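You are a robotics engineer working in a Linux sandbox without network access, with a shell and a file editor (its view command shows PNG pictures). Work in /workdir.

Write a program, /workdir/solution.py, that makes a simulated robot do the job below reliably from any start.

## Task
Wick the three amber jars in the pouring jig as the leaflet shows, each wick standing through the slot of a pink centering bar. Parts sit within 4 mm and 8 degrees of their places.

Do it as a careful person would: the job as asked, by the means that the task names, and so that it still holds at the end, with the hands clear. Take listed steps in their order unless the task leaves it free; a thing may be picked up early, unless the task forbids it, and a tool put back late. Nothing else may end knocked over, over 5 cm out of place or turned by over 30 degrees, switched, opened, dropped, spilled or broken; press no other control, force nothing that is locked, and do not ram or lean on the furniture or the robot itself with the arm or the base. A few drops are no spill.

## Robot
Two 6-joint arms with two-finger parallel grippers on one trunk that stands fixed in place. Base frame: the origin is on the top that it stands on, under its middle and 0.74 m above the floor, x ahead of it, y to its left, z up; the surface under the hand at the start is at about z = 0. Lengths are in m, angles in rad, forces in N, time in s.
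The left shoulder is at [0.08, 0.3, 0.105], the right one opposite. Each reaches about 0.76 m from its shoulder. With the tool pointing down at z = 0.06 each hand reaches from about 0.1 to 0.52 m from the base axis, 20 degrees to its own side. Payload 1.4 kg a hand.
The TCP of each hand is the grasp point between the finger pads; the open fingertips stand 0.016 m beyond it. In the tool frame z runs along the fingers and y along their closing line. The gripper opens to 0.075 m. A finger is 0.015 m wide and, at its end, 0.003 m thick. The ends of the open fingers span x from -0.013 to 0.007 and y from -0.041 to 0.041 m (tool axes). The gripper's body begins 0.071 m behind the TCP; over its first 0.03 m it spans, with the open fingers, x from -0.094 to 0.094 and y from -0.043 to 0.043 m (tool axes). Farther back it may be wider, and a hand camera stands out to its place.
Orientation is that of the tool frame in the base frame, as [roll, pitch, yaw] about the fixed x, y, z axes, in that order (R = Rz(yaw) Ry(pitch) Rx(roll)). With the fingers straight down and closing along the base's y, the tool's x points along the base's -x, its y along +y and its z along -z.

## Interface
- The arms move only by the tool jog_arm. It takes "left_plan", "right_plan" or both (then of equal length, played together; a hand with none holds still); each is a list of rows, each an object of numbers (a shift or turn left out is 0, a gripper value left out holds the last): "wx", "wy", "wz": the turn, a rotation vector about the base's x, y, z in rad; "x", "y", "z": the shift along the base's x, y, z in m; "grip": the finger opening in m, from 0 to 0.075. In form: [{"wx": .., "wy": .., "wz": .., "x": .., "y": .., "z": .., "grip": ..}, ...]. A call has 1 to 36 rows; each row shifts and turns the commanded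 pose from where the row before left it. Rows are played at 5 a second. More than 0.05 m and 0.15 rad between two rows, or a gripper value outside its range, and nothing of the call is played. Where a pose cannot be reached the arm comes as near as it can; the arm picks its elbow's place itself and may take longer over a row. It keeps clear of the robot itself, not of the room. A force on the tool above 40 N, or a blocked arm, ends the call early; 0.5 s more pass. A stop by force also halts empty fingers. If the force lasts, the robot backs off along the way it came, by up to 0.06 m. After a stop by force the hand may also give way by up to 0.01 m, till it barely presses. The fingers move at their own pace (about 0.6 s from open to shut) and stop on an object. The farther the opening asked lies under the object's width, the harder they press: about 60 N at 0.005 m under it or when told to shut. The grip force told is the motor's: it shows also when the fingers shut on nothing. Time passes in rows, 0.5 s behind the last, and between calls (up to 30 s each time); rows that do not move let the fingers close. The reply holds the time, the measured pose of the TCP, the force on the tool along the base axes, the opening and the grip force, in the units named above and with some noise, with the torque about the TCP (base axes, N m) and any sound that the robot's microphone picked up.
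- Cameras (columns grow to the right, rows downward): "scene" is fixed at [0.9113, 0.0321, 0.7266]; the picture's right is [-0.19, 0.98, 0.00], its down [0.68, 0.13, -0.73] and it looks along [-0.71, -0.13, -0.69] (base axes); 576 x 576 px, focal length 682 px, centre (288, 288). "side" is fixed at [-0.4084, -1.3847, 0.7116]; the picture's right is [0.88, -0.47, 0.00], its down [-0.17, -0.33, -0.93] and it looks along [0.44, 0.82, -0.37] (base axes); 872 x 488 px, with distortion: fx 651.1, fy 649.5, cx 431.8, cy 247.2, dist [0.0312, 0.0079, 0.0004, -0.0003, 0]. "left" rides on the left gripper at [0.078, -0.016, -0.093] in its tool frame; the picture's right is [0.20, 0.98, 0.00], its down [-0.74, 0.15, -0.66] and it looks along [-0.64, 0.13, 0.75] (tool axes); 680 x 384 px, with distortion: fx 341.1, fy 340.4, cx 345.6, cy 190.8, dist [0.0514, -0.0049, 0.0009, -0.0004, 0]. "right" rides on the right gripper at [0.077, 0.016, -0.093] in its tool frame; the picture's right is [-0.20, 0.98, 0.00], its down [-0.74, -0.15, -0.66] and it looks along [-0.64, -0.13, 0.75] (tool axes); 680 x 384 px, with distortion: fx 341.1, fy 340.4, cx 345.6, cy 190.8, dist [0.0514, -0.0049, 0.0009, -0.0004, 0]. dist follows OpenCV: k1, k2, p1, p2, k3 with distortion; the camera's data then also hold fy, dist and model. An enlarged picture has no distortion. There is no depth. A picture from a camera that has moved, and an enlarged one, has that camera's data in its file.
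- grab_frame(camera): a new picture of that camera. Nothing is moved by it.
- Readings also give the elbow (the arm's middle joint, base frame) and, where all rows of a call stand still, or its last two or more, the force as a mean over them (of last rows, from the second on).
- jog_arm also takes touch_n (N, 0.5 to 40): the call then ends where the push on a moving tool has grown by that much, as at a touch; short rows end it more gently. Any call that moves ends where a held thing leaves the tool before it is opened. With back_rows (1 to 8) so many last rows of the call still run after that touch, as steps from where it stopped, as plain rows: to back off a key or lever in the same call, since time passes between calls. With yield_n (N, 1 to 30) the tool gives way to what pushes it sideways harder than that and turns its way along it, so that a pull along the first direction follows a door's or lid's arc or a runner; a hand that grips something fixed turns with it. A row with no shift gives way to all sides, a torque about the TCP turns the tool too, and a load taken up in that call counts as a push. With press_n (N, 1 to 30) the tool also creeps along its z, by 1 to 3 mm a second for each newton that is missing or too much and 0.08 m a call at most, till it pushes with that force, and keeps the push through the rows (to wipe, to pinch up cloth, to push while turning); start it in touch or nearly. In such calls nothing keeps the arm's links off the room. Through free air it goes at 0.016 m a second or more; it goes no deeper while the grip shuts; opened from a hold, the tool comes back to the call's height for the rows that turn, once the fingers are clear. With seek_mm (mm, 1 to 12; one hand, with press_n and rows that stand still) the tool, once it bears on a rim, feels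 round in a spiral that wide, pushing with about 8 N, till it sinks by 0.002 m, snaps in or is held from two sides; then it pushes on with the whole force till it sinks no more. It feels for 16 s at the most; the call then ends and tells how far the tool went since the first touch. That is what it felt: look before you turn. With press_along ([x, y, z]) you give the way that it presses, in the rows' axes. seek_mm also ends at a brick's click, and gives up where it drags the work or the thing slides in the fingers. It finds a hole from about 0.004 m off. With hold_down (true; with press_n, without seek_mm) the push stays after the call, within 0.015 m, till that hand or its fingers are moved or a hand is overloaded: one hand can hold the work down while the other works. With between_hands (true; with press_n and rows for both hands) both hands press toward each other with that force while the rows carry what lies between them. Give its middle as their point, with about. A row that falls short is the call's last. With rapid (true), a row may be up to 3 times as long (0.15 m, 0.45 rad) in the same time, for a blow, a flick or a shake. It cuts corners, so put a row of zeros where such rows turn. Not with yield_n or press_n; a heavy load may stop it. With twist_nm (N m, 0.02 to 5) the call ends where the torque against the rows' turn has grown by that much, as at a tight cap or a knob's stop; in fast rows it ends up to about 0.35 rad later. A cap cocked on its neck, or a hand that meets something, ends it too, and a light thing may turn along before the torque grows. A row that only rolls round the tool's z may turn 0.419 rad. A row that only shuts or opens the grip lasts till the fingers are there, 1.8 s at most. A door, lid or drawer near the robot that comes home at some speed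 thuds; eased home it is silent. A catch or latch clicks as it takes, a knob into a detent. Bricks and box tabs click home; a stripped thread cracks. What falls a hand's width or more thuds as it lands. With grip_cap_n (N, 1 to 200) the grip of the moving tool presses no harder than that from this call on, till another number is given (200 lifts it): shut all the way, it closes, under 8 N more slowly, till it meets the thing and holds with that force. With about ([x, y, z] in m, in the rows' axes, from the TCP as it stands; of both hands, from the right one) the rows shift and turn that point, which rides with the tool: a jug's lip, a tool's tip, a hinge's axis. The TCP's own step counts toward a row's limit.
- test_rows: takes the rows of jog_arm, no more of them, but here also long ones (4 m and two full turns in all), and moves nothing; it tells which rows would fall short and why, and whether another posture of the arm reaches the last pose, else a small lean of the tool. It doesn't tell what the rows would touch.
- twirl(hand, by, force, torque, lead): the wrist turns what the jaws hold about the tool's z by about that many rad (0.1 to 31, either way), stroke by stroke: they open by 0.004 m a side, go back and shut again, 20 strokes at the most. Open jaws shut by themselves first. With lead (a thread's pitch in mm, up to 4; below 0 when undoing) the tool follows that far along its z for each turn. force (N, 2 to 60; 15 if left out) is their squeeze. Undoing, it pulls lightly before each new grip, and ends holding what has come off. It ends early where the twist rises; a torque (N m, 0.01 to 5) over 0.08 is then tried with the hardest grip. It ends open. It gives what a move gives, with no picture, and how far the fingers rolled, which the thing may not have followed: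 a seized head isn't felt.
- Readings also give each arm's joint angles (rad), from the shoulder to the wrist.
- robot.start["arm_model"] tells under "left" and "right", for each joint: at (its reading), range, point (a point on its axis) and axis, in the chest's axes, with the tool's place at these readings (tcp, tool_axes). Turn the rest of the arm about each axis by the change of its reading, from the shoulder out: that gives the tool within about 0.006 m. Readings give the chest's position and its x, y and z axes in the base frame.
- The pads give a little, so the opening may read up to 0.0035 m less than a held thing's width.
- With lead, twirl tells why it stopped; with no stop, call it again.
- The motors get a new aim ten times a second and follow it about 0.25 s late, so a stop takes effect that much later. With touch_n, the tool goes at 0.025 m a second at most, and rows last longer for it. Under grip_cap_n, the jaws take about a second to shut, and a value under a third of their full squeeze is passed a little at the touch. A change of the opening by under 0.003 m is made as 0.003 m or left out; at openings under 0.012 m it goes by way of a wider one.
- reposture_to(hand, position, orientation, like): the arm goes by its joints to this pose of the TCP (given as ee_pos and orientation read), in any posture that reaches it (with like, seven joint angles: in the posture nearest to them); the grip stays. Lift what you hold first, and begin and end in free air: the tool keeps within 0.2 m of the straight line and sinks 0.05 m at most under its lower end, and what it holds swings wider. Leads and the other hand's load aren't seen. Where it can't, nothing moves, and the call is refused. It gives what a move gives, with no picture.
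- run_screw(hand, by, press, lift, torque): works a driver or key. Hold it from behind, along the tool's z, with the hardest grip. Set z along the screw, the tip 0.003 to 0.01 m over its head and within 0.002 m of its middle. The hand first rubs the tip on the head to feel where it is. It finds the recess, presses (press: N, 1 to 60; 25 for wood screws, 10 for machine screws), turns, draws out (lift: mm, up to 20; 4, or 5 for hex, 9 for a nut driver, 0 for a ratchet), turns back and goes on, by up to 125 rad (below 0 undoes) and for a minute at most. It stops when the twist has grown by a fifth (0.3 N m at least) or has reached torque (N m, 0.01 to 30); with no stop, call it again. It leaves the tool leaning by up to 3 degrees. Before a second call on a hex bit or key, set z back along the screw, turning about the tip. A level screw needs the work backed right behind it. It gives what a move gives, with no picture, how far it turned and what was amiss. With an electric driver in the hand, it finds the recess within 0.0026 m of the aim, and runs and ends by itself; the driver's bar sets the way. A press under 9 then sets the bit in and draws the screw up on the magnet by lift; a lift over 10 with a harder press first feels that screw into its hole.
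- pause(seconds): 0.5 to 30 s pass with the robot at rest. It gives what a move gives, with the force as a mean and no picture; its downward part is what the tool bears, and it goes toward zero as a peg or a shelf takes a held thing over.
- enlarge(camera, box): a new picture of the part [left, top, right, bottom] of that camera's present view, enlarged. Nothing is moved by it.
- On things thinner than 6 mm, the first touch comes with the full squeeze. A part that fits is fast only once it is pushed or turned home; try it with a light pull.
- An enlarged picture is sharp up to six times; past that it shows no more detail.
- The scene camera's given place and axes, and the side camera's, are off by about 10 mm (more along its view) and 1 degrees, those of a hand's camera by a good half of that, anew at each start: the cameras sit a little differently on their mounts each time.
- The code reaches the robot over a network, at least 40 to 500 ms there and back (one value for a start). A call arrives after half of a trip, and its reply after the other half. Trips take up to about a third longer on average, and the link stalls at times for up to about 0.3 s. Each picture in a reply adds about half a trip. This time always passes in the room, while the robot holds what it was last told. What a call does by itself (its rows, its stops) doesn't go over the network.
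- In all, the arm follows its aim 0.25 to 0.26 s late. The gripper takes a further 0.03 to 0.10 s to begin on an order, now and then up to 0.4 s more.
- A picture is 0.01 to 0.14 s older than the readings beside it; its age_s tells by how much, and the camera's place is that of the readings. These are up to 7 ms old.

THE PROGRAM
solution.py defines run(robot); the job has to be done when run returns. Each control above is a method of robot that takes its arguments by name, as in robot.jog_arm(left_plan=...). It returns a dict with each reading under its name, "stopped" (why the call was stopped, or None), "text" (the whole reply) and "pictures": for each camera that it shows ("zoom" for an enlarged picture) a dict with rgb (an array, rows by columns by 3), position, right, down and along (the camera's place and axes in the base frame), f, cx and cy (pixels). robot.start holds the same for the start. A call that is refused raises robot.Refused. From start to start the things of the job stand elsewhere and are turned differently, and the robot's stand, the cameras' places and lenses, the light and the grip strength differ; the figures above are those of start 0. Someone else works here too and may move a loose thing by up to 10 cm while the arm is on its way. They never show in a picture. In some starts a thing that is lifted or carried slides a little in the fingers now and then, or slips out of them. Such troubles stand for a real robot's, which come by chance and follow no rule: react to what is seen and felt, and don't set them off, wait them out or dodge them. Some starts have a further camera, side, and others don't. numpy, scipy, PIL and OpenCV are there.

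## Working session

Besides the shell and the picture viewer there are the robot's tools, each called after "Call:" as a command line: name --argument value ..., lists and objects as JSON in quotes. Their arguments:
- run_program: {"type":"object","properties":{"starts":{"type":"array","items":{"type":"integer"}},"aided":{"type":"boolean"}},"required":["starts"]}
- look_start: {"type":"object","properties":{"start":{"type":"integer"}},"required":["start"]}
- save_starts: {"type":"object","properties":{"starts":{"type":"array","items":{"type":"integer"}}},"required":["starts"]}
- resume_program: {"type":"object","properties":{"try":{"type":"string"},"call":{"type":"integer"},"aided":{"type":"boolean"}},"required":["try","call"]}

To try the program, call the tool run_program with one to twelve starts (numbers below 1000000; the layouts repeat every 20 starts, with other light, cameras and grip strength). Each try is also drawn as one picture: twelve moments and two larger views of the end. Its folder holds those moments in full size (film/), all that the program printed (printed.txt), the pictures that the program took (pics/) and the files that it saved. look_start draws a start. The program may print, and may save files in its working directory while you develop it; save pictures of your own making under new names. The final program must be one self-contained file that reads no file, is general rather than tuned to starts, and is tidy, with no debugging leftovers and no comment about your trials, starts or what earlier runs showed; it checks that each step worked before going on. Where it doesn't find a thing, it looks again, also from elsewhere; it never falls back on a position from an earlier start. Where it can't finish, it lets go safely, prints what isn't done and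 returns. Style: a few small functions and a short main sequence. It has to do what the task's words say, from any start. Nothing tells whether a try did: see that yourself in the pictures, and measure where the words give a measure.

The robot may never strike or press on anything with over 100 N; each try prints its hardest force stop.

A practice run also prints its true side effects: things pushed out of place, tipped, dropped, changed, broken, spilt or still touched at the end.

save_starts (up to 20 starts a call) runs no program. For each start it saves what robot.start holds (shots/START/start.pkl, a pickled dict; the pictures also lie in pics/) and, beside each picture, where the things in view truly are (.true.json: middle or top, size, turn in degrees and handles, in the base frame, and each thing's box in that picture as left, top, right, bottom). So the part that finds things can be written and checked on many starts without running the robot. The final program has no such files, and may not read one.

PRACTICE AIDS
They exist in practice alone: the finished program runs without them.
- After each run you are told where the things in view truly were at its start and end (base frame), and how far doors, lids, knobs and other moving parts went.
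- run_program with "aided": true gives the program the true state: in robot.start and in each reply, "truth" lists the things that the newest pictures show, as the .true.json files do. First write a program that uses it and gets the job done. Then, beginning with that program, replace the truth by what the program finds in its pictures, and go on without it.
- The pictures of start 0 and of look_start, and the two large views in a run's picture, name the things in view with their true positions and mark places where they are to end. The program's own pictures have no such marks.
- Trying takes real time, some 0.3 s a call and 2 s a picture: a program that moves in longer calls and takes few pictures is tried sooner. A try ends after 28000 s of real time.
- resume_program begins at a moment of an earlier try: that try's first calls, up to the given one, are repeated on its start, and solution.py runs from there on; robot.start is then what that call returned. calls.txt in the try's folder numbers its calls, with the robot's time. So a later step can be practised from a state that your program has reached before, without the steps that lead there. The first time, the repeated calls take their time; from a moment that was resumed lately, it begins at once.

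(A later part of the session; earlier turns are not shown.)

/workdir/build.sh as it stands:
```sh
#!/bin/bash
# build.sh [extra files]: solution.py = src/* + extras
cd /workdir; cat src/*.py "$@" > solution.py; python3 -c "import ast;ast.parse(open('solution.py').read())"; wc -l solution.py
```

```bash
cd /workdir; cat src/j_handling.py src/k_main.py; cat dev/logger.py dev/recorder.py dev/chaos.py dev/sum.py
```

```text
# ---------------------------------------------------------------- handling

TIPPING = [pose(np.array((x, 0, z)) * MM) @ turned((0, tilt, 0))
           for x, z, tilt in ((2, 11, -7), (2, 5.2, -7), (-3, 5.2, -7), (-3, 0, 0), (0, 0, 0))]


def sight(cell, arm, thing, mm, least=BELIEF):
    """Measures a resting thing anew."""
    thing.loosen(mm)
    if cell.look(arm, [thing])[0] < least:
        cell.forget(thing)
        raise Trouble(f'a {thing.kind.name} is not where it was')


def approach(cell, move):
    """Brings the open fingers over the part, and looks whether all still lies where it did."""
    arm, thing = move.arm, move.thing
    for other in set(cell.arms) - {arm}:
        cell.park(other)
    arm.grip(move.take.gap)
    arm.travel(backed(thing.T @ move.take.T), 0.13)
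    views = [cell.refresh(arm), *cell.overview()]
    for other in [other for other in cell.things if absent(other, views, cell.solids())]:
        if absent(other, cell.close_views([other]), cell.solids()):
            cell.forget(other)
            raise Trouble(f'a {other.kind.name} has been moved')
    sight(cell, arm, thing, 4, BELIEF if cell.doubts(thing) else 0.38)
    arm.settle(backed(thing.T @ move.take.T, BACK - 0.008), 1.5 * MM)
    sight(cell, arm, thing, 2)


def let_go(arm, gap):
    """Opens the fingers and draws them back."""
    if arm.load:
        arm.load.loosen(2)
        arm.load = None
    arm.grip(min(OPEN, gap))
    arm.step(backed(arm.hand.T, 0.012))
    arm.step(arm.reachable(backed(arm.hand.T, BACK - 0.012)), 0.012)


def pick(cell, move):
    """Grips the part and lifts it clear of what it stood on or in."""
    arm, thing, grasp = move.arm, move.thing, move.grasp
    rise = max([0.01] + [(place - thing.T)[2, 3] + thing.kind.entry + HOVER for place in cell.places(thing.kind) if thing in cell.at(place)])
    if arm.advance(thing.T @ move.take.T, 0.008) < 0.004:
        arm.grip(0)
    if not arm.holds(grasp):
        let_go(arm, move.take.gap)
        cell.forget(thing)
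        raise Trouble(f'the fingers did not get a {thing.kind.name}')
    arm.load, thing.grasp = thing, grasp
    thing.grip(arm.hand, inv(grasp.T), 3)
    arm.step(arm.reachable(shifted(arm.hand.T, rise * Z)))


def line_up(cell, move):
    """Holds the part just over its goal, a bar over the wick's tip; returns that pose."""
    arm, thing = move.arm, move.thing
    below = cell.at(move.goal) if move.entry else []
    over = shifted(move.goal, (move.entry + HOVER) * Z)
    arm.travel(shifted(over, 0.003 * Z) @ inv(thing.local))
    cell.refresh(arm)
    for mm in (3, 1.5, 1, 1):
        thing.grip(arm.hand, thing.local, mm)
        for other in below:
            other.loosen(1)
        if cell.look(arm, [thing] + below)[0] < BELIEF:
            raise Trouble(f'the {thing.kind.name} does not sit in the fingers as it was gripped')
        for wick in set(below) & set(cell.all(WICKS)):
            over[:2, 3] = apply(wick.T, 0.046 * Z)[:2]
        if mm < 3 and norm((over - thing.T)[:2, 3]) < 1.2 * MM:
            break
        arm.settle(over @ inv(thing.local))
    return over


def way_down(move, over):
    """The part's poses on its way to the goal. A bar is threaded on the wick, then tipped into the jar one end first."""
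    if move.thing.kind is BARS and move.entry:
        return [shifted(over, -0.02 * Z), *(move.goal @ TIPPING)]
    return [move.goal]


def is_open(arm, jar):
    """Feels with the shut fingertips whether a standing jar is open at the top."""
    above = pose(jar.T[:3, 3] + 0.058 * Z, tool_down(arm.bearing(jar.T[:3, 3]), 10 * DEG))
    arm.travel(above)
    arm.grip(0.004)
    short = arm.advance(shifted(above, -0.026 * Z))
    arm.step(above)
    return short < 0.005


def put(cell, move):
    """Brings the part to its goal, lets go of it and looks how it stands."""
    arm, thing = move.arm, move.thing
    for slack in (1.6 * MM, 2 * MM, 4 * MM) if move.entry else (6 * MM,) * 2:
        over = line_up(cell, move)
        if all(arm.advance(T @ inv(thing.local), 0.004) < 0.006 for T in way_down(move, over)) and (thing.T - move.goal)[2, 3] < slack:
            break
        arm.step(shifted(arm.hand.T, (over - thing.T)[2, 3] * Z))
    else:
        raise Trouble(f'the {thing.kind.name} does not go down')
    let_go(arm, move.grasp.width + RELEASE)
    if not move.entry:
        thing.local = thing.kind.resting(thing.kind.settled(thing.T[:3, :3]), thing.T[:3, 3], cell.ground)
    thing.level, thing.seatings = True, thing.seatings + bool(move.entry)
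    sight(cell, arm, thing, 1.5 if move.entry else 7)
    if thing.upright and not thing.sure:
        thing.local, thing.sure = thing.T @ turned((0 if is_open(arm, thing) else 180, 0, 0)), True
    cell.park(arm)


def unload(cell):
    """Sets down on the board whatever a hand still holds."""
    for arm in cell.arms:
        if arm.load:
            thing = arm.load
            goal = setting_down(cell, arm, thing, thing.grasp)[1] @ inv(thing.local)
            arm.travel(shifted(goal, 0.02 * Z))
            arm.advance(goal)
            let_go(arm, thing.grasp.width + RELEASE)
            cell.forget(thing)


# ---------------------------------------------------------------- the job

def misfit(thing, place):
    """How far a thing is from a place, as a share of what is allowed. A wick's turn is squared by its bar."""
    off = inv(place) @ thing.T
    turn = 0 if thing.kind is JARS else np.arcsin(min(1, abs(off[1, 0]))) / (2.5 if thing.kind is WICKS else 1)
    return max(norm(off[:3, 3] * (1, 1, 1.3)) / 0.004, max(np.arccos(np.clip(off[2, 2], -1, 1)), turn) / (8 * DEG))


def seated(thing, place):
    """Whether it is well within what is allowed; once it has been set in again, less to spare will do."""
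    return misfit(thing, place) < 0.6 + 0.15 * np.clip(thing.seatings, 1, 3)


def pending(cell, kind):
    """The things of a kind that are not in a place, and the places that lack one."""
    things, places = cell.all(kind), cell.places(kind)
    return ([thing for thing in things if not any(seated(thing, place) for place in places)],
            [place for place in places if not any(seated(thing, place) for thing in things)])


def take_stock(cell, near):
    """Looks for the things that are not accounted for: near where they were given up, then all over the table."""
    views = [cell.refresh(arm) for arm in cell.arms] if near else []
    for arm in cell.arms if cell.surveys else []:
        views += cell.park(arm)
    if near:
        views += cell.overview() + cell.zooms(cell.doubted[-1] * (X + Y) + np.array(ring(0.11, 0.01, 8) + ring(0.09, 0.09, 8)))
        spots = SPOTS[norm(SPOTS[:, None, :2] - np.array(cell.doubted)[-3:, :2], axis=2).min(1) < 0.13]
        find_all(cell, views, spots)
    if len(cell.things) < 9:
        find_all(cell, views + cell.survey(), SPOTS)


def inspect(cell):
    """Measures everything once more, with the hands clear."""
    for arm in cell.arms:
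        cell.park(arm)
    for place in cell.places(JARS):
        things = cell.at(place)
        for thing in things:
            thing.loosen(1)
        for thing, score in zip(things, cell.look(cell.arms[0], things)):
            if score < 0.15:
                cell.forget(thing)
                raise Trouble(f'a {thing.kind.name} does not show in its place')


def next_kind(cell):
    return next((kind for kind in KINDS if pending(cell, kind)[1]), None)


def work(cell):
    """Jars, then wicks, then bars; after any trouble it looks again and goes on from what it sees."""
    failures = 0
    for _ in range(50):
        try:
            unload(cell)
            if len(cell.things) < 9 and (failures or not cell.surveys):
                take_stock(cell, near=bool(cell.doubted) and failures < 3)
            kind = next_kind(cell)
            if kind:
                move = plan(cell, kind, *pending(cell, kind))
                approach(cell, move)
                pick(cell, move)
                put(cell, move)
            if not next_kind(cell):
                inspect(cell)
            if not next_kind(cell):
                return
            failures = 0
        except Trouble as trouble:
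            print('Trouble:', trouble)
            cell.shunned.append(cell.aim)
            failures += 1
            if failures > 7:
                return


def run(robot):
    cell = Cell(robot)
    try:
        cell.start()
        work(cell)
        unload(cell)
        for arm in cell.arms:
            cell.park(arm)
    except (Trouble, robot.Refused) as trouble:
        print('Stopped:', trouble)
    for kind in KINDS:
        left = len(pending(cell, kind)[1]) if cell.jig else 3
        print(f'Not done: {left} of the 3 {kind.name}s not in place.' if left else f'All {kind.name}s are in place.')

# ---- dev only: log to dbg.txt
_DBG = []
def dbg(*a):
    _DBG.append(' '.join(str(x) for x in a))
    if globals().get('ECHO'): print(_DBG[-1], flush=True)
    else: open('dbg.txt', 'a').write(_DBG[-1] + '\n')
_NAMES = {'amber jar': 'jar', 'wooden wick': 'wick', 'centering bar': 'bar'}
def _n(cell): return '#%d' % (cell.robot.i if getattr(type(cell.robot), 'replay', 0) else len(cell.robot.log))
def _truth(cell):
    tr = cell.robot.truth or []
    for t in tr:
        if t['name'] == 'pouring jig': cell._jig = t['centre']
    return tr
def _err(cell, thing):
    tr = _truth(cell)
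    if not hasattr(cell, '_jig'): return ''
    j = cell._jig
    T = np.array([[0, 1, 0, j[0]], [-1, 0, 0, j[1]], [0, 0, 1, 0.012], [0, 0, 0, 1.]]) @ inv(cell.jig.T) @ thing.T
    ts = [t for t in tr if _NAMES.get(t['name']) == thing.kind.name]
    if not ts: return 'unseen'
    t = min(ts, key=lambda t: norm(T[:3, 3] - t['centre'])); d = (T[:3, 3] - t['centre']) * 1000
    if norm(d) > 25: return 'FAR(%.0f %.0f %.0f)' % tuple(T[:3, 3] * 1000)
    yaw = np.degrees(np.arctan2(T[1, 0], T[0, 0])); tilt = np.degrees(np.arccos(np.clip(T[2, 2], -1, 1)))
    return 'err(%.1f %.1f %.1f' % tuple(d) + ('' if thing.kind is JARS else ' y%.0f' % ((yaw - t['yaw'] + 90) % 180 - 90)) + ' t%.0f/%d z%.0f)' % (tilt, t['tilt'], t['centre'][2] * 1000)
def _tw(T): return '[%.1f %.1f %.1f|%.1f %.1f %.1f]' % tuple(to_twist(T) / ([MM] * 3 + [DEG] * 3))
def _wrap(owner, name):
    def deco(f):
        old = owner[name] if isinstance(owner, dict) else getattr(owner, name)
        new = lambda *a, **k: f(old, *a, **k)
        if isinstance(owner, dict): owner[name] = new
        else: setattr(owner, name, new)
    return deco
@_wrap(Cell, 'look')
def _(old, cell, arm, things, *a, **k):
    h0, l0, n0 = arm.hand.T, [t.local for t in things], _n(cell)
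    r = old(cell, arm, things, *a, **k)
    dbg(n0, '  look hand', _tw(inv(h0) @ arm.hand.T), *['| %s %.2f %s %s' % (t.kind.name, s, _err(cell, t), 'held' + _tw(t.local @ t.grasp.T) if t.parent else 'd' + _tw(inv(l) @ t.local)) for t, s, l in zip(things, r, l0)])
    return r
@_wrap(Cell, 'fix')
def _(old, cell, view):
    h0 = view.parent.T; r = old(cell, view); _truth(cell)
    dbg(_n(cell), '  fix', r, _tw(inv(h0) @ view.parent.T)); return r
@_wrap(Arm, 'advance')
def _(old, arm, T, *a, **k):
    n0 = _n(arm.cell)
    r = old(arm, T, *a, **k); dbg(n0, _n(arm.cell), '  advance short %.1f' % (r / MM), _tw(inv(T) @ arm.hand.T)); return r
@_wrap(Arm, 'settle')
def _(old, arm, T, *a, **k):
    n0 = _n(arm.cell)
    r = old(arm, T, *a, **k); dbg(n0, _n(arm.cell), '  settle', _tw(inv(T) @ arm.hand.T)); return r
@_wrap(Arm, 'grip')
def _(old, arm, gap, *a, **k):
    h0 = arm.hand.T
    r = old(arm, gap, *a, **k); dbg(_n(arm.cell), '  grip %.1f -> %.1f' % (gap / MM, arm.gap / MM), _tw(inv(h0) @ arm.hand.T)); return r
@_wrap(Arm, 'jog')
def _(old, arm, *a, **k):
    r = old(arm, *a, **k)
    if r: dbg(_n(arm.cell), '  STOPPED', r)
    return r
@_wrap(globals(), 'plan')
def _(old, cell, kind, *a):
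    m = old(cell, kind, *a)
    dbg(_n(cell), 'PLAN', m.arm.side, m.thing.kind.name, (m.thing.T[:3, 3] * 1000).round(), '->', (m.goal[:3, 3] * 1000).round(), 'relay' * (not m.entry), 'g%d cost %.1f' % ((m.thing.kind.grasps + m.thing.kind.helpers).index(m.grasp), m.cost)); return m
@_wrap(globals(), 'find')
def _(old, cell, kind, views, spots):
    known = cell.all(kind); r = old(cell, kind, views, spots)
    if len(known) < 3: dbg(_n(cell), 'FIND', kind.name, len(known), '->', len(cell.all(kind)), *[_err(cell, t) for t in cell.all(kind) if t not in known])
    return r
_tinit = Trouble.__init__
def _trouble(self, *a):
    _tinit(self, *a); dbg('TROUBLE', *a)
Trouble.__init__ = _trouble
_SNAPS = []
def _snap(cell, what, arm, things=()):
    gi = lambda t: None if t.grasp is None else (t.kind.grasps + t.kind.helpers).index(t.grasp)
    _SNAPS.append(dict(n=int(_n(cell)[1:]), what=what, arm=cell.arms.index(arm), focus=[cell.things.index(t) for t in things],
        arms=[dict(q=a.q, gap=a.gap, errors=a.chain.errors, cov=a.chain.cov, mount=a.mount, reading=a.reading) for a in cell.arms],
        things=[dict(kind=KINDS.index(t.kind), local=t.local, prior=t.prior, cov=t.cov, level=t.level, grasp=gi(t),
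                     held=[i for i, a in enumerate(cell.arms) if a.load is t]) for t in cell.things],
        scene_ok=None in cell.cameras, jig=cell.jig.T, scene=(cell.scene.prior, cell.scene.cov), truejig=getattr(cell, '_jig', None)))
@_wrap(Cell, 'look')
def _(old, cell, arm, things, *a, **k):
    _snap(cell, 'look', arm, things); return old(cell, arm, things, *a, **k)
@_wrap(Cell, 'refresh')
def _(old, cell, arm):
    _snap(cell, 'refresh', arm); return old(cell, arm)
@_wrap(Cell, 'view')
def _(old, cell, *a, **k):
    v = old(cell, *a, **k)
    if v: v.n = int(_n(cell)[1:]) - 1
    return v
_SHAPES = {id(v): k for k, v in globals().items() if isinstance(v, Shape)} | {id(v): k for k, v in FINGERS.items()}
@_wrap(globals(), 'find_in_places')
def _(old, cell, kind, views):
    if kind is JARS:
        _snap(cell, 'find', cell.arms[0]); _SNAPS[-1].update(doubted=list(cell.doubted), views=[(v.n, v.T, [(_SHAPES[id(b.shape)], b.T) for b in v.blockers]) for v in views])
    known = cell.all(kind); old(cell, kind, views)
    if len(cell.all(kind)) > len(known): dbg(_n(cell), 'FOUND IN PLACE', kind.name, *[_err(cell, t) for t in cell.all(kind) if t not in known])

# ---- dev only
import pickle, time, traceback
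np.set_printoptions(precision=1, suppress=True, linewidth=200)
class Recorder:
    def __init__(self, robot):
        self._r, self.start, self.Refused, self.log, self.truth = robot, robot.start, robot.Refused, [], robot.start.get('truth')
    def __getattr__(self, name):
        def call(**kw):
            try: r = getattr(self._r, name)(**kw)
            except self.Refused as e:
                self.log.append((name, kw, str(e))); raise
            k = {a: b for a, b in r.items() if a != 'pictures'}
            k['pictures'] = {c: {a: b for a, b in p.items() if a != 'rgb'} for c, p in (r.get('pictures') or {}).items()}
            self.log.append((name, kw, k))
            if r.get('truth'): self.truth = r['truth']
            return r
        return call
_run = run
def run(robot):
    if type(robot).__name__ == 'Replay': return _run(robot)
    rec = Recorder(robot)
    try: _run(rec)
    except Exception: traceback.print_exc()
    finally:
        pickle.dump(dict(start=robot.start, log=rec.log, snaps=globals().get('_SNAPS')), open('log.pkl', 'wb'))
        print('cpu %.0f s, calls %d, pictures %d' % (time.process_time(), len(rec.log), sum(1 for e in rec.log if e[0] in ('grab_frame', 'enlarge'))))

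# ---- dev only: lets go of a load on its way, now and then, to try the recovery
_CH = dict(rng=None, done=set())
@_wrap(Arm, 'travel')
def _(old, arm, goal, *a):
    if _CH['rng'] is None: _CH['rng'] = np.random.default_rng(int(arm.cell.robot.start['right_ee_pos'][2] * 1e4 + arm.cell.robot.start['left_ee_pos'][0] * 1e4))
    rng, load = _CH['rng'], arm.load
    if load and load.kind not in _CH['done'] and rng.random() < 0.45:
        _CH['done'].add(load.kind)
        tilt = rot(rng.uniform(0, 7) * Z) @ X * rng.uniform(5, 28) * DEG
        T = arm.reachable(pose(arm.hand.T[:3, 3] + rng.uniform(0.02, 0.05) * Z, rot(tilt) @ arm.hand.T[:3, :3]))
        if arm.room(T, arm.gap, arm.cell.obstacles(arm, [load]), load) < 0.005: T = arm.reachable(shifted(arm.hand.T, 0.04 * Z))
        arm.step(T)
        dbg(_n(arm.cell), 'CHAOS drop', load.kind.name, (load.T[:3, 3] * 1000).round())
        arm.cell.robot.jog_arm(**{arm.side + '_plan': [{'grip': min(OPEN, arm.gap + 0.02)}, {'x': 0.0}, {'x': 0.0}]})
        arm.grip(0)
    return old(arm, goal, *a)
"""Summary of runs: python3 sum.py 011"""
import sys,glob,re,os
for d in sorted(glob.glob('/workdir/runs/%s*'%sys.argv[1])):
    L=open(d+'/dbg.txt').read().split('\n') if os.path.exists(d+'/dbg.txt') else []
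    o=[];n=''
    for l in L:
        if l.startswith('#'): n=l.split()[0]
        if 'PLAN' in l: w=l.split(); o.append(w[2][0].upper()+w[3][0]+('*' if 'relay' in l else ''))
        elif 'CHAOS' in l: o.append('CHAOS')
        elif 'TROUBLE' in l: o.append('[%s %s]'%(n,l[8:]))
        elif 'STOPPED' in l and 'left the tool' not in l: o.append('{%s}'%l[:90])
        elif 'FIND' in l and ('FAR' in l or '-> 3' not in l): o.append('<%s>'%l[:110])
        elif 'advance' in l and float(l.split('short')[1].split()[0])>2.5: o.append('(%s short %s)'%(n,l.split('short')[1].split()[0]))
    print(os.path.basename(d),' '.join(o))
```

```bash
cd /workdir; ./build.sh dev/logger.py dev/recorder.py
```

```text
1643 solution.py
```

Call:
run_program --starts '[90,91,95,96,97,98,88,82]' --aided true

```text
start 90: the program ran to its end; ended at 701 s after 662 calls; force stops 0; side effects: none; picture: runs/021_start90/film.png
truly, at the start (base frame, m): amber jar middle [0.307, 0.211, 0.042], turned 89.0 degrees; wooden wick middle [0.395, 0.065, 0.058], turned -82.0 degrees; centering bar middle [0.324, -0.249, 0.008], turned 166.0 degrees; amber jar middle [0.385, 0.23, 0.042], turned -90.0 degrees; wooden wick middle [0.395, 0.005, 0.058], turned -100.0 degrees; centering bar middle [0.2, -0.179, 0.015], turned -162.0 degrees; amber jar middle [0.475, 0.197, 0.042], turned 164.0 degrees; wooden wick middle [0.395, -0.055, 0.058], turned -87.0 degrees; centering bar middle [0.409, -0.209, 0.02], turned 115.0 degrees; yellow tea towel middle [0.363, -0.392, 0.008], its own corners [[0.211, -0.347, 0.001], [0.213, -0.478, 0.001], [0.258, -0.437, 0.006], [0.424, -0.284, 0.001]], 35% lying open; wicking board middle [0.355, 0.03, 0.01], turned -90.0 degrees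; pouring jig middle [0.28, 0.03, 0.023], turned -90.0 degrees; leaflet middle [0.626, 0.027, 0.133], turned -91.0 degrees
truly, at the end (base frame, m): amber jar middle [0.28, 0.119, 0.048], turned 72.0 degrees; wooden wick middle [0.28, 0.03, 0.069], turned -90.0 degrees; centering bar middle [0.28, 0.119, 0.081], turned -94.0 degrees; amber jar middle [0.28, 0.029, 0.048], turned -125.0 degrees; wooden wick middle [0.281, 0.12, 0.069], turned -94.0 degrees; centering bar middle [0.28, 0.029, 0.081], turned -90.0 degrees; amber jar middle [0.28, -0.059, 0.048], turned 116.0 degrees; wooden wick middle [0.281, -0.058, 0.069], turned -90.0 degrees; centering bar middle [0.28, -0.059, 0.081], turned -90.0 degrees; yellow tea towel middle [0.363, -0.392, 0.008], its own corners [[0.211, -0.347, 0.001], [0.213, -0.478, 0.001], [0.258, -0.437, 0.006], [0.424, -0.284, 0.001]], 35% lying open; wicking board middle [0.355, 0.03, 0.01], turned -90.0 degrees; leaflet middle [0.626, 0.027, 0.133], turned -91.0 degrees; pouring jig middle [0.28, 0.03, 0.023], turned -90.0 degrees
All jars are in place.
All wicks are in place.
All bars are in place.
cpu 93 s, calls 662, pictures 212

start 91: the program ran to its end; ended at 605 s after 534 calls; force stops 0; side effects: wick bar1 is still touched; picture: runs/021_start91/film.png
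truly, at the start (base frame, m): amber jar middle [0.303, 0.25, 0.042], turned -48.0 degrees; wooden wick middle [0.395, 0.065, 0.058], turned -82.0 degrees; centering bar middle [0.239, -0.247, 0.008], turned 14.0 degrees; amber jar middle [0.385, 0.23, 0.042], turned -90.0 degrees; wooden wick middle [0.395, 0.005, 0.058], turned -100.0 degrees; centering bar middle [0.189, -0.159, 0.008], turned -79.0 degrees; amber jar middle [0.456, 0.128, 0.042], turned 23.0 degrees; wooden wick middle [0.395, -0.055, 0.058], turned -87.0 degrees; centering bar middle [0.453, -0.16, 0.02], turned 146.0 degrees; yellow tea towel middle [0.363, -0.392, 0.008], its own corners [[0.211, -0.347, 0.001], [0.213, -0.478, 0.001], [0.258, -0.437, 0.006], [0.424, -0.284, 0.001]], 35% lying open; wicking board middle [0.355, 0.03, 0.01], turned -90.0 degrees; pouring jig middle [0.28, 0.03, 0.023], turned -90.0 degrees; leaflet middle [0.616, 0.005, 0.133], turned -89.0 degrees
truly, at the end (base frame, m): amber jar middle [0.28, -0.059, 0.048], turned -87.0 degrees; wooden wick middle [0.28, 0.118, 0.069], turned -90.0 degrees; centering bar middle [0.281, -0.059, 0.081], turned 90.0 degrees; amber jar middle [0.281, 0.118, 0.048], turned -113.0 degrees; wooden wick middle [0.28, 0.03, 0.069], turned -90.0 degrees; centering bar middle [0.189, -0.158, 0.014], turned -79.0 degrees; amber jar middle [0.28, 0.029, 0.048], turned -3.0 degrees; wooden wick middle [0.281, -0.058, 0.069], turned -90.0 degrees; centering bar middle [0.28, 0.029, 0.081], turned -90.0 degrees; pouring jig middle [0.28, 0.03, 0.023], turned -90.0 degrees; yellow tea towel middle [0.363, -0.392, 0.008], its own corners [[0.211, -0.347, 0.001], [0.213, -0.478, 0.001], [0.258, -0.437, 0.006], [0.424, -0.284, 0.001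]], 35% lying open; wicking board middle [0.355, 0.03, 0.01], turned -90.0 degrees; leaflet middle [0.616, 0.005, 0.133], turned -89.0 degrees
Trouble: the left arm finds no free way
Trouble: the left arm finds no free way
Trouble: the left arm finds no free way
Trouble: the left arm finds no free way
Trouble: the left arm finds no free way
Trouble: the left arm finds no free way
Trouble: the left arm finds no free way
Trouble: the left arm finds no free way
Stopped: the left arm finds no free way
All jars are in place.
All wicks are in place.
Not done: 1 of the 3 bars not in place.
cpu 109 s, calls 534, pictures 177

start 95: the program ran to its end; ended at 775 s after 622 calls; force stops 0; side effects: none; picture: runs/021_start95/film.png
truly, at the start (base frame, m): amber jar middle [0.319, 0.211, 0.035], turned 107.0 degrees; wooden wick middle [0.395, -0.035, 0.058], turned -82.0 degrees; centering bar middle [0.182, -0.187, 0.008], turned 124.0 degrees; amber jar middle [0.385, 0.13, 0.042], turned -90.0 degrees; wooden wick middle [0.395, -0.095, 0.058], turned -100.0 degrees; centering bar middle [0.224, -0.283, 0.02], turned -39.0 degrees; amber jar middle [0.405, -0.222, 0.042], turned -90.0 degrees; wooden wick middle [0.395, -0.155, 0.058], turned -87.0 degrees; centering bar middle [0.464, -0.122, 0.02], turned -121.0 degrees; yellow tea towel middle [0.363, -0.492, 0.008], its own corners [[0.211, -0.447, 0.001], [0.213, -0.578, 0.001], [0.258, -0.537, 0.006], [0.424, -0.384, 0.001]], 35% lying open; wicking board middle [0.355, -0.07, 0.01], turned -90.0 degrees; pouring jig middle [0.28, -0.07, 0.023], turned -90.0 degrees; leaflet middle [0.618, -0.084, 0.133], turned -92.0 degrees; orange t-shirt middle [0.131, 0.628, 0.032], its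 own corners (two of the hem, then the upper outer ends) [[0.135, 0.549, 0.001], [0.127, 0.621, 0.001], [0.229, 0.677, 0.001], [0.054, 0.573, 0.001]], the middle of its top edge [0.153, 0.712, 0.005], 20% lying open
truly, at the end (base frame, m): amber jar middle [0.28, -0.071, 0.048], turned 56.0 degrees; wooden wick middle [0.28, 0.018, 0.069], turned -90.0 degrees; centering bar middle [0.281, -0.159, 0.081], turned 90.0 degrees; amber jar middle [0.28, 0.017, 0.048], turned -110.0 degrees; wooden wick middle [0.28, -0.07, 0.069], turned -89.0 degrees; centering bar middle [0.281, 0.017, 0.081], turned 90.0 degrees; amber jar middle [0.28, -0.159, 0.048], turned -75.0 degrees; wooden wick middle [0.28, -0.158, 0.069], turned -88.0 degrees; centering bar middle [0.281, -0.071, 0.081], turned -90.0 degrees; yellow tea towel middle [0.363, -0.492, 0.008], its own corners [[0.211, -0.447, 0.001], [0.213, -0.578, 0.001], [0.258, -0.537, 0.006], [0.424, -0.384, 0.001]], 35% lying open; leaflet middle [0.618, -0.084, 0.133], turned -92.0 degrees; wicking board middle [0.355, -0.07, 0.01], turned -90.0 degrees; pouring jig middle [0.28, -0.07, 0.023], turned -90.0 degrees
Trouble: a jar has been moved
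All jars are in place.
All wicks are in place.
All bars are in place.
cpu 96 s, calls 622, pictures 218

start 96: the program ran to its end; ended at 679 s after 601 calls; force stops 0; side effects: none; picture: runs/021_start96/film.png
truly, at the start (base frame, m): amber jar middle [0.323, 0.215, 0.042], turned 95.0 degrees; wooden wick middle [0.395, 0.065, 0.058], turned -82.0 degrees; centering bar middle [0.313, -0.249, 0.008], turned -17.0 degrees; amber jar middle [0.351, 0.316, 0.03], turned -93.0 degrees; wooden wick middle [0.395, 0.005, 0.058], turned -100.0 degrees; centering bar middle [0.194, -0.216, 0.008], turned -83.0 degrees; amber jar middle [0.446, 0.154, 0.042], turned 150.0 degrees; wooden wick middle [0.395, -0.055, 0.058], turned -87.0 degrees; centering bar middle [0.456, -0.155, 0.02], turned 77.0 degrees; yellow tea towel middle [0.363, -0.392, 0.008], its own corners [[0.211, -0.347, 0.001], [0.213, -0.478, 0.001], [0.258, -0.437, 0.006], [0.424, -0.284, 0.001]], 35% lying open; wicking board middle [0.355, 0.03, 0.01], turned -90.0 degrees; pouring jig middle [0.28, 0.03, 0.023], turned -90.0 degrees; leaflet middle [0.618, 0.049, 0.133], turned -89.0 degrees
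truly, at the end (base frame, m): amber jar middle [0.28, 0.029, 0.048], turned 76.0 degrees; wooden wick middle [0.281, 0.118, 0.069], turned -91.0 degrees; centering bar middle [0.28, -0.059, 0.081], turned 90.0 degrees; amber jar middle [0.28, -0.059, 0.048], turned -161.0 degrees; wooden wick middle [0.28, 0.03, 0.069], turned -89.0 degrees; centering bar middle [0.28, 0.119, 0.081], turned -89.0 degrees; amber jar middle [0.28, 0.119, 0.048], turned 125.0 degrees; wooden wick middle [0.28, -0.058, 0.069], turned -90.0 degrees; centering bar middle [0.28, 0.029, 0.081], turned 90.0 degrees; yellow tea towel middle [0.363, -0.392, 0.008], its own corners [[0.211, -0.347, 0.001], [0.213, -0.478, 0.001], [0.258, -0.437, 0.006], [0.424, -0.284, 0.001]], 35% lying open; leaflet middle [0.618, 0.049, 0.133], turned -89.0 degrees; wicking board middle [0.355, 0.03, 0.01], turned -90.0 degrees; pouring jig middle [0.28, 0.03, 0.023], turned -90.0 degrees
Trouble: a bar has been moved
All jars are in place.
All wicks are in place.
All bars are in place.
cpu 104 s, calls 601, pictures 214

start 97: the program ran to its end; ended at 655 s after 791 calls; force stops 0; side effects: none; picture: runs/021_start97/film.png
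truly, at the start (base frame, m): amber jar middle [0.326, 0.328, 0.03], turned -133.0 degrees; wooden wick middle [0.395, 0.065, 0.058], turned -82.0 degrees; centering bar middle [0.196, -0.218, 0.015], turned 167.0 degrees; amber jar middle [0.424, 0.2, 0.042], turned -13.0 degrees; wooden wick middle [0.395, 0.005, 0.058], turned -100.0 degrees; centering bar middle [0.19, -0.155, 0.011], turned 164.0 degrees; amber jar middle [0.476, 0.02, 0.042], turned 62.0 degrees; wooden wick middle [0.395, -0.055, 0.058], turned -87.0 degrees; centering bar middle [0.372, -0.217, 0.02], turned 42.0 degrees; yellow tea towel middle [0.363, -0.392, 0.008], its own corners [[0.211, -0.347, 0.001], [0.213, -0.478, 0.001], [0.258, -0.437, 0.006], [0.424, -0.284, 0.001]], 35% lying open; wicking board middle [0.355, 0.03, 0.01], turned -90.0 degrees; pouring jig middle [0.28, 0.03, 0.023], turned -90.0 degrees; leaflet middle [0.625, 0.03, 0.133], turned -90.0 degrees
truly, at the end (base frame, m): amber jar middle [0.28, 0.119, 0.048], turned -166.0 degrees; wooden wick middle [0.281, 0.118, 0.069], turned -90.0 degrees; centering bar middle [0.28, 0.029, 0.081], turned -90.0 degrees; amber jar middle [0.28, 0.029, 0.048], turned -40.0 degrees; wooden wick middle [0.281, 0.03, 0.069], turned -90.0 degrees; centering bar middle [0.28, 0.119, 0.081], turned 90.0 degrees; amber jar middle [0.28, -0.059, 0.048], turned 73.0 degrees; wooden wick middle [0.28, -0.058, 0.069], turned -90.0 degrees; centering bar middle [0.28, -0.059, 0.081], turned 90.0 degrees; yellow tea towel middle [0.363, -0.392, 0.008], its own corners [[0.211, -0.347, 0.001], [0.213, -0.478, 0.001], [0.258, -0.437, 0.006], [0.424, -0.284, 0.001]], 35% lying open; wicking board middle [0.355, 0.03, 0.01], turned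 -90.0 degrees; leaflet middle [0.625, 0.03, 0.133], turned -90.0 degrees; pouring jig middle [0.28, 0.03, 0.023], turned -90.0 degrees
Trouble: a jar has been moved
All jars are in place.
All wicks are in place.
All bars are in place.
cpu 99 s, calls 791, pictures 203

start 98: the program ran to its end; ended at 680 s after 669 calls; force stops 0; side effects: none; picture: runs/021_start98/film.png
truly, at the start (base frame, m): amber jar middle [0.285, 0.13, 0.042], turned -90.0 degrees; wooden wick middle [0.395, -0.035, 0.058], turned -82.0 degrees; centering bar middle [0.34, -0.271, 0.02], turned 119.0 degrees; amber jar middle [0.45, 0.099, 0.042], turned 167.0 degrees; wooden wick middle [0.395, -0.095, 0.058], turned -100.0 degrees; centering bar middle [0.185, -0.159, 0.008], turned -63.0 degrees; amber jar middle [0.366, 0.052, 0.042], turned 178.0 degrees; wooden wick middle [0.395, -0.155, 0.058], turned -87.0 degrees; centering bar middle [0.448, -0.062, 0.02], turned 79.0 degrees; yellow tea towel middle [0.363, -0.492, 0.008], its own corners [[0.211, -0.447, 0.001], [0.213, -0.578, 0.001], [0.258, -0.537, 0.006], [0.424, -0.384, 0.001]], 35% lying open; wicking board middle [0.355, -0.07, 0.01], turned -90.0 degrees; pouring jig middle [0.28, -0.07, 0.023], turned -90.0 degrees; leaflet middle [0.623, -0.094, 0.133], turned -88.0 degrees; orange t-shirt middle [0.131, 0.628, 0.032], its own corners (two of the hem, then the upper outer ends) [[0.135, 0.549, 0.001], [0.127, 0.621, 0.001], [0.229, 0.677, 0.001], [0.054, 0.573, 0.001]], the middle of its top edge [0.153, 0.712, 0.005], 20% lying open
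truly, at the end (base frame, m): amber jar middle [0.28, 0.019, 0.048], turned -105.0 degrees; wooden wick middle [0.28, 0.018, 0.069], turned -89.0 degrees; centering bar middle [0.28, -0.159, 0.081], turned -90.0 degrees; amber jar middle [0.281, -0.07, 0.048], turned 145.0 degrees; wooden wick middle [0.281, -0.07, 0.069], turned -92.0 degrees; centering bar middle [0.281, 0.019, 0.081], turned -90.0 degrees; amber jar middle [0.28, -0.159, 0.048], turned 172.0 degrees; wooden wick middle [0.281, -0.158, 0.069], turned -90.0 degrees; centering bar middle [0.281, -0.07, 0.081], turned 90.0 degrees; yellow tea towel middle [0.363, -0.492, 0.008], its own corners [[0.211, -0.447, 0.001], [0.213, -0.578, 0.001], [0.258, -0.537, 0.006], [0.424, -0.384, 0.001]], 35% lying open; leaflet middle [0.623, -0.094, 0.133], turned -88.0 degrees; wicking board middle [0.355, -0.07, 0.01], turned -90.0 degrees; pouring jig middle [0.28, -0.07, 0.023], turned -90.0 degrees
Trouble: a jar slipped out of the fingers
All jars are in place.
All wicks are in place.
All bars are in place.
cpu 101 s, calls 669, pictures 220

start 88: the program ran to its end; ended at 831 s after 694 calls; force stops 0; side effects: none; picture: runs/021_start88/film.png
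truly, at the start (base frame, m): amber jar middle [0.295, 0.144, 0.039], turned 82.0 degrees; wooden wick middle [0.345, -0.085, 0.058], turned -82.0 degrees; centering bar middle [0.29, -0.367, 0.02], turned -50.0 degrees; amber jar middle [0.384, 0.023, 0.042], turned -34.0 degrees; wooden wick middle [0.345, -0.145, 0.058], turned -100.0 degrees; centering bar middle [0.137, -0.312, 0.012], turned 85.0 degrees; amber jar middle [0.417, -0.215, 0.042], turned -26.0 degrees; wooden wick middle [0.345, -0.205, 0.058], turned -87.0 degrees; centering bar middle [0.373, -0.359, 0.02], turned 52.0 degrees; wicking board middle [0.305, -0.12, 0.01], turned -90.0 degrees; pouring jig middle [0.23, -0.12, 0.023], turned -90.0 degrees; leaflet middle [0.584, -0.081, 0.133], turned -90.0 degrees; yellow tea towel middle [0.313, -0.542, 0.008], its own corners [[0.161, -0.497, 0.001], [0.163, -0.628, 0.001], [0.208, -0.587, 0.006], [0.374, -0.434, 0.001]], 35% lying open; orange t-shirt middle [0.081, 0.578, 0.032], its own corners (two of the hem, then the upper outer ends) [[0.085, 0.499, 0.001], [0.077, 0.571, 0.001], [0.179, 0.627, 0.001], [0.004, 0.523, 0.001]], the middle of its top edge [0.103, 0.662, 0.005], 20% lying open
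truly, at the end (base frame, m): amber jar middle [0.23, -0.032, 0.048], turned 47.0 degrees; wooden wick middle [0.23, -0.208, 0.069], turned -90.0 degrees; centering bar middle [0.231, -0.032, 0.081], turned 90.0 degrees; amber jar middle [0.23, -0.121, 0.048], turned -10.0 degrees; wooden wick middle [0.229, -0.12, 0.069], turned -90.0 degrees; centering bar middle [0.23, -0.209, 0.081], turned -90.0 degrees; amber jar middle [0.23, -0.209, 0.048], turned -4.0 degrees; wooden wick middle [0.232, -0.032, 0.069], turned -86.0 degrees; centering bar middle [0.23, -0.121, 0.081], turned 90.0 degrees; yellow tea towel middle [0.313, -0.542, 0.008], its own corners [[0.161, -0.497, 0.001], [0.163, -0.628, 0.001], [0.208, -0.587, 0.006], [0.374, -0.434, 0.001]], 35% lying open; leaflet middle [0.584, -0.081, 0.133], turned -90.0 degrees; wicking board middle [0.305, -0.12, 0.01], turned -90.0 degrees; pouring jig middle [0.23, -0.12, 0.023], turned -90.0 degrees
All jars are in place.
All wicks are in place.
All bars are in place.
cpu 114 s, calls 694, pictures 217

start 82: the program ran to its end; ended at 897 s after 620 calls; force stops 0; side effects: none; picture: runs/021_start82/film.png
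truly, at the start (base frame, m): amber jar middle [0.285, 0.18, 0.042], turned -90.0 degrees; wooden wick middle [0.395, 0.015, 0.058], turned -82.0 degrees; centering bar middle [0.252, -0.304, 0.008], turned 0.0 degrees; amber jar middle [0.391, 0.121, 0.042], turned 41.0 degrees; wooden wick middle [0.395, -0.045, 0.058], turned -100.0 degrees; centering bar middle [0.242, -0.223, 0.02], turned 106.0 degrees; amber jar middle [0.476, 0.134, 0.042], turned -1.0 degrees; wooden wick middle [0.395, -0.105, 0.058], turned -87.0 degrees; centering bar middle [0.478, -0.242, 0.02], turned 62.0 degrees; yellow tea towel middle [0.363, -0.442, 0.008], its own corners [[0.211, -0.397, 0.001], [0.213, -0.528, 0.001], [0.258, -0.487, 0.006], [0.424, -0.334, 0.001]], 35% lying open; wicking board middle [0.355, -0.02, 0.01], turned -90.0 degrees; pouring jig middle [0.28, -0.02, 0.023], turned -90.0 degrees; leaflet middle [0.628, -0.031, 0.133], turned -89.0 degrees
truly, at the end (base frame, m): amber jar middle [0.28, -0.021, 0.048], turned -124.0 degrees; wooden wick middle [0.28, 0.068, 0.069], turned -90.0 degrees; centering bar middle [0.281, -0.109, 0.081], turned 90.0 degrees; amber jar middle [0.28, 0.067, 0.048], turned 24.0 degrees; wooden wick middle [0.281, -0.107, 0.069], turned -90.0 degrees; centering bar middle [0.281, -0.021, 0.081], turned 90.0 degrees; amber jar middle [0.28, -0.109, 0.048], turned -36.0 degrees; wooden wick middle [0.281, -0.02, 0.069], turned -91.0 degrees; centering bar middle [0.281, 0.067, 0.081], turned 90.0 degrees; yellow tea towel middle [0.363, -0.442, 0.008], its own corners [[0.211, -0.397, 0.001], [0.213, -0.528, 0.001], [0.258, -0.487, 0.006], [0.424, -0.334, 0.001]], 35% lying open; wicking board middle [0.355, -0.02, 0.01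], turned -90.0 degrees; leaflet middle [0.628, -0.031, 0.133], turned -89.0 degrees; pouring jig middle [0.28, -0.02, 0.023], turned -90.0 degrees
Trouble: a wick is not to be seen
All jars are in place.
All wicks are in place.
All bars are in place.
cpu 99 s, calls 620, pictures 210
```

```bash
cd /workdir; python3 dev/sum.py 021; tail -40 runs/021_start91/dbg.txt
```

```text
021_start82 <#36 FIND wick 0 -> 2 err(0.1 0.2 -0.3 y3 t0/0 z58) err(-0.1 -0.1 -0.4 y1 t0/0 z58)> Lj Lj Lj Rw Lw [#296 a wick is not to be seen] Rw Rb Rb Rb
021_start88 Rj Lj Rj Rw Rw Rw Rb (#399 short 3.1) Rb Rb* Rb
021_start90 Lj Lj Lj Lw Rw Lw Rb Rb Rb (#606 short 2.7) (#608 short 3.8)
021_start91 Lj Lj Lj Lw Rw Lw Rb Rb Lb [#533 the left arm finds no free way] [#533 the left arm finds no free way] [#533 the left arm finds no free way] [#533 the left arm finds no free way] [#533 the left arm finds no free way] [#533 the left arm finds no free way] [#533 the left arm finds no free way] [#533 the left arm finds no free way] [#533 the left arm finds no free way]
021_start95 Rj [#39 a jar has been moved] Rj Lj Lj Rw Rw Rw Rb Rb Rb
021_start96 Lj Lj Lj Lw Lw Rw Rb [#373 a bar has been moved] Rb Rb Lb
021_start97 Lj Lj [#86 a jar has been moved] Lj Rj Lw Rw Lw Rb Rb Lb
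021_start98 Lj Lj [#98 a jar slipped out of the fingers] Lj Rj Rw Rw Lw Rb Lb Rb (#613 short 3.3) (#615 short 3.4)
#449   grip 33.0 -> 33.3 [-0.9 0.5 0.9|-0.0 -0.2 0.0]
#451   fix True [0.2 0.6 -0.4|-0.0 -0.1 -0.1]
#452   look hand [0.0 0.0 0.3|-0.0 -0.0 0.0] | bar 0.84 err(-0.2 -0.0 0.2 y-0 t0/0 z8) d[0.1 0.0 0.6|0.0 0.2 -0.0]
#455 #458   settle [-0.0 0.3 -0.8|0.1 0.0 -0.2]
#458   look hand [-0.2 -0.3 -0.0|0.0 0.0 0.0] | bar 0.86 err(-0.2 -0.0 0.2 y-0 t0/0 z8) d[0.0 -0.0 -0.0|0.2 0.0 0.0]
#461 #466   advance short -0.6 [0.2 -0.4 0.6|-0.1 -0.1 0.1]
#467   grip 0.0 -> 23.4 [0.1 0.2 0.1|-0.0 0.0 -0.3]
#470   fix True [0.5 -1.0 -0.3|0.2 0.1 0.1]
#470   look hand [0.5 -0.2 -0.4|-0.1 0.0 0.0] | bar 0.86 err(0.3 0.7 -0.1 y-0 t0/0 z140) held[-0.3 0.2 -0.5|-0.2 0.2 -0.0] | jar 0.75 err(0.1 -0.4 -0.0 t0/0 z48) d[-0.0 0.1 -0.0|0.0 -0.3 0.0] | wick 0.67 err(-0.3 -0.5 -0.2 y-8 t0/0 z69) d[0.8 -0.3 -0.3|-0.3 -0.1 -7.9]
#473 #478   settle [-1.0 0.1 -1.5|-0.0 0.0 -0.2]
#478   look hand [-0.5 0.6 -0.2|-0.0 -0.1 -0.1] | bar 0.80 err(0.2 0.2 0.6 y0 t0/0 z133) held[-0.3 0.1 -0.3|-0.2 0.0 -0.1] | jar 0.75 err(0.2 -0.4 0.0 t0/0 z48) d[0.1 0.0 0.0|0.1 -0.1 -0.0] | wick 0.67 err(-0.4 -0.6 -0.2 y-8 t0/0 z69) d[0.1 -0.0 0.0|-0.4 -0.0 -0.1]
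#481 #484   settle [-0.3 0.2 -0.4|0.1 -0.0 -0.2]
#484   look hand [-0.0 0.1 0.0|-0.0 -0.0 -0.0] | bar 0.82 err(-0.3 -0.3 0.4 y0 t0/0 z132) held[-0.4 0.1 -0.3|-0.2 0.1 -0.1] | jar 0.74 err(0.1 -0.4 -0.0 t0/0 z48) d[-0.0 -0.0 -0.0|0.1 -0.2 -0.0] | wick 0.68 err(-0.4 -0.6 -0.2 y-8 t0/0 z69) d[-0.0 -0.0 -0.0|-0.4 -0.1 -0.0]
#487 #493   advance short -0.2 [0.3 0.3 0.2|-0.0 0.1 -0.2]
#493 #498   advance short 0.5 [0.2 -0.4 -0.5|-0.3 -0.3 0.2]
#498 #500   advance short -0.0 [-0.2 -0.6 0.1|0.1 -0.2 0.0]
#500 #503   advance short 0.1 [-0.1 -0.1 0.1|0.2 -0.1 -0.0]
#503 #505   advance short -0.5 [-1.1 -0.7 0.3|-0.3 -0.2 0.2]
#505 #507   advance short 0.4 [0.4 -0.1 -0.0|0.3 0.2 -0.3]
#508   grip 35.0 -> 34.6 [1.5 0.1 -0.2|-0.1 0.4 0.3]
#510   look hand [0.2 -0.9 -0.1|0.0 -0.1 0.0] | bar 0.78 err(-0.3 0.3 0.1 y0 t0/0 z81) d[-0.3 -0.5 0.1|0.1 0.1 -0.2]
#515   grip 75.0 -> 74.6 [0.5 -0.1 0.2|-0.0 -0.1 0.1]
#516   fix True [0.1 0.2 0.2|0.0 0.0 0.0]
#516 PLAN left bar [ 174. -131.    6.] -> [273. 144.  81.]  g4 cost 4.4
#517   grip 33.0 -> 33.0 [-0.1 -0.0 0.1|0.0 0.0 0.0]
#520   fix True [-0.1 -1.2 -0.3|-0.0 -0.1 0.1]
#521   look hand [-0.0 0.2 0.4|0.0 -0.1 0.1] | bar 0.88 err(-0.3 -0.1 0.0 y-0 t0/0 z8) d[-0.3 0.2 1.6|0.0 0.1 0.3]
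#523 #525   settle [-0.0 -0.2 -0.1|-0.0 -0.1 0.2]
#525   look hand [0.1 0.8 0.1|0.0 -0.1 0.0] | bar 0.87 err(-0.4 -0.1 0.0 y-1 t0/0 z8) d[-0.0 -0.1 -0.0|0.0 0.1 -0.1]
#527 #532   advance short -1.0 [0.2 -1.1 1.0|-0.1 -0.1 -0.1]
#533   grip 0.0 -> 23.4 [-0.6 0.7 1.4|0.0 0.3 -0.1]
TROUBLE the left arm finds no free way
TROUBLE the left arm finds no free way
TROUBLE the left arm finds no free way
TROUBLE the left arm finds no free way
TROUBLE the left arm finds no free way
TROUBLE the left arm finds no free way
TROUBLE the left arm finds no free way
TROUBLE the left arm finds no free way
TROUBLE the left arm finds no free way
```

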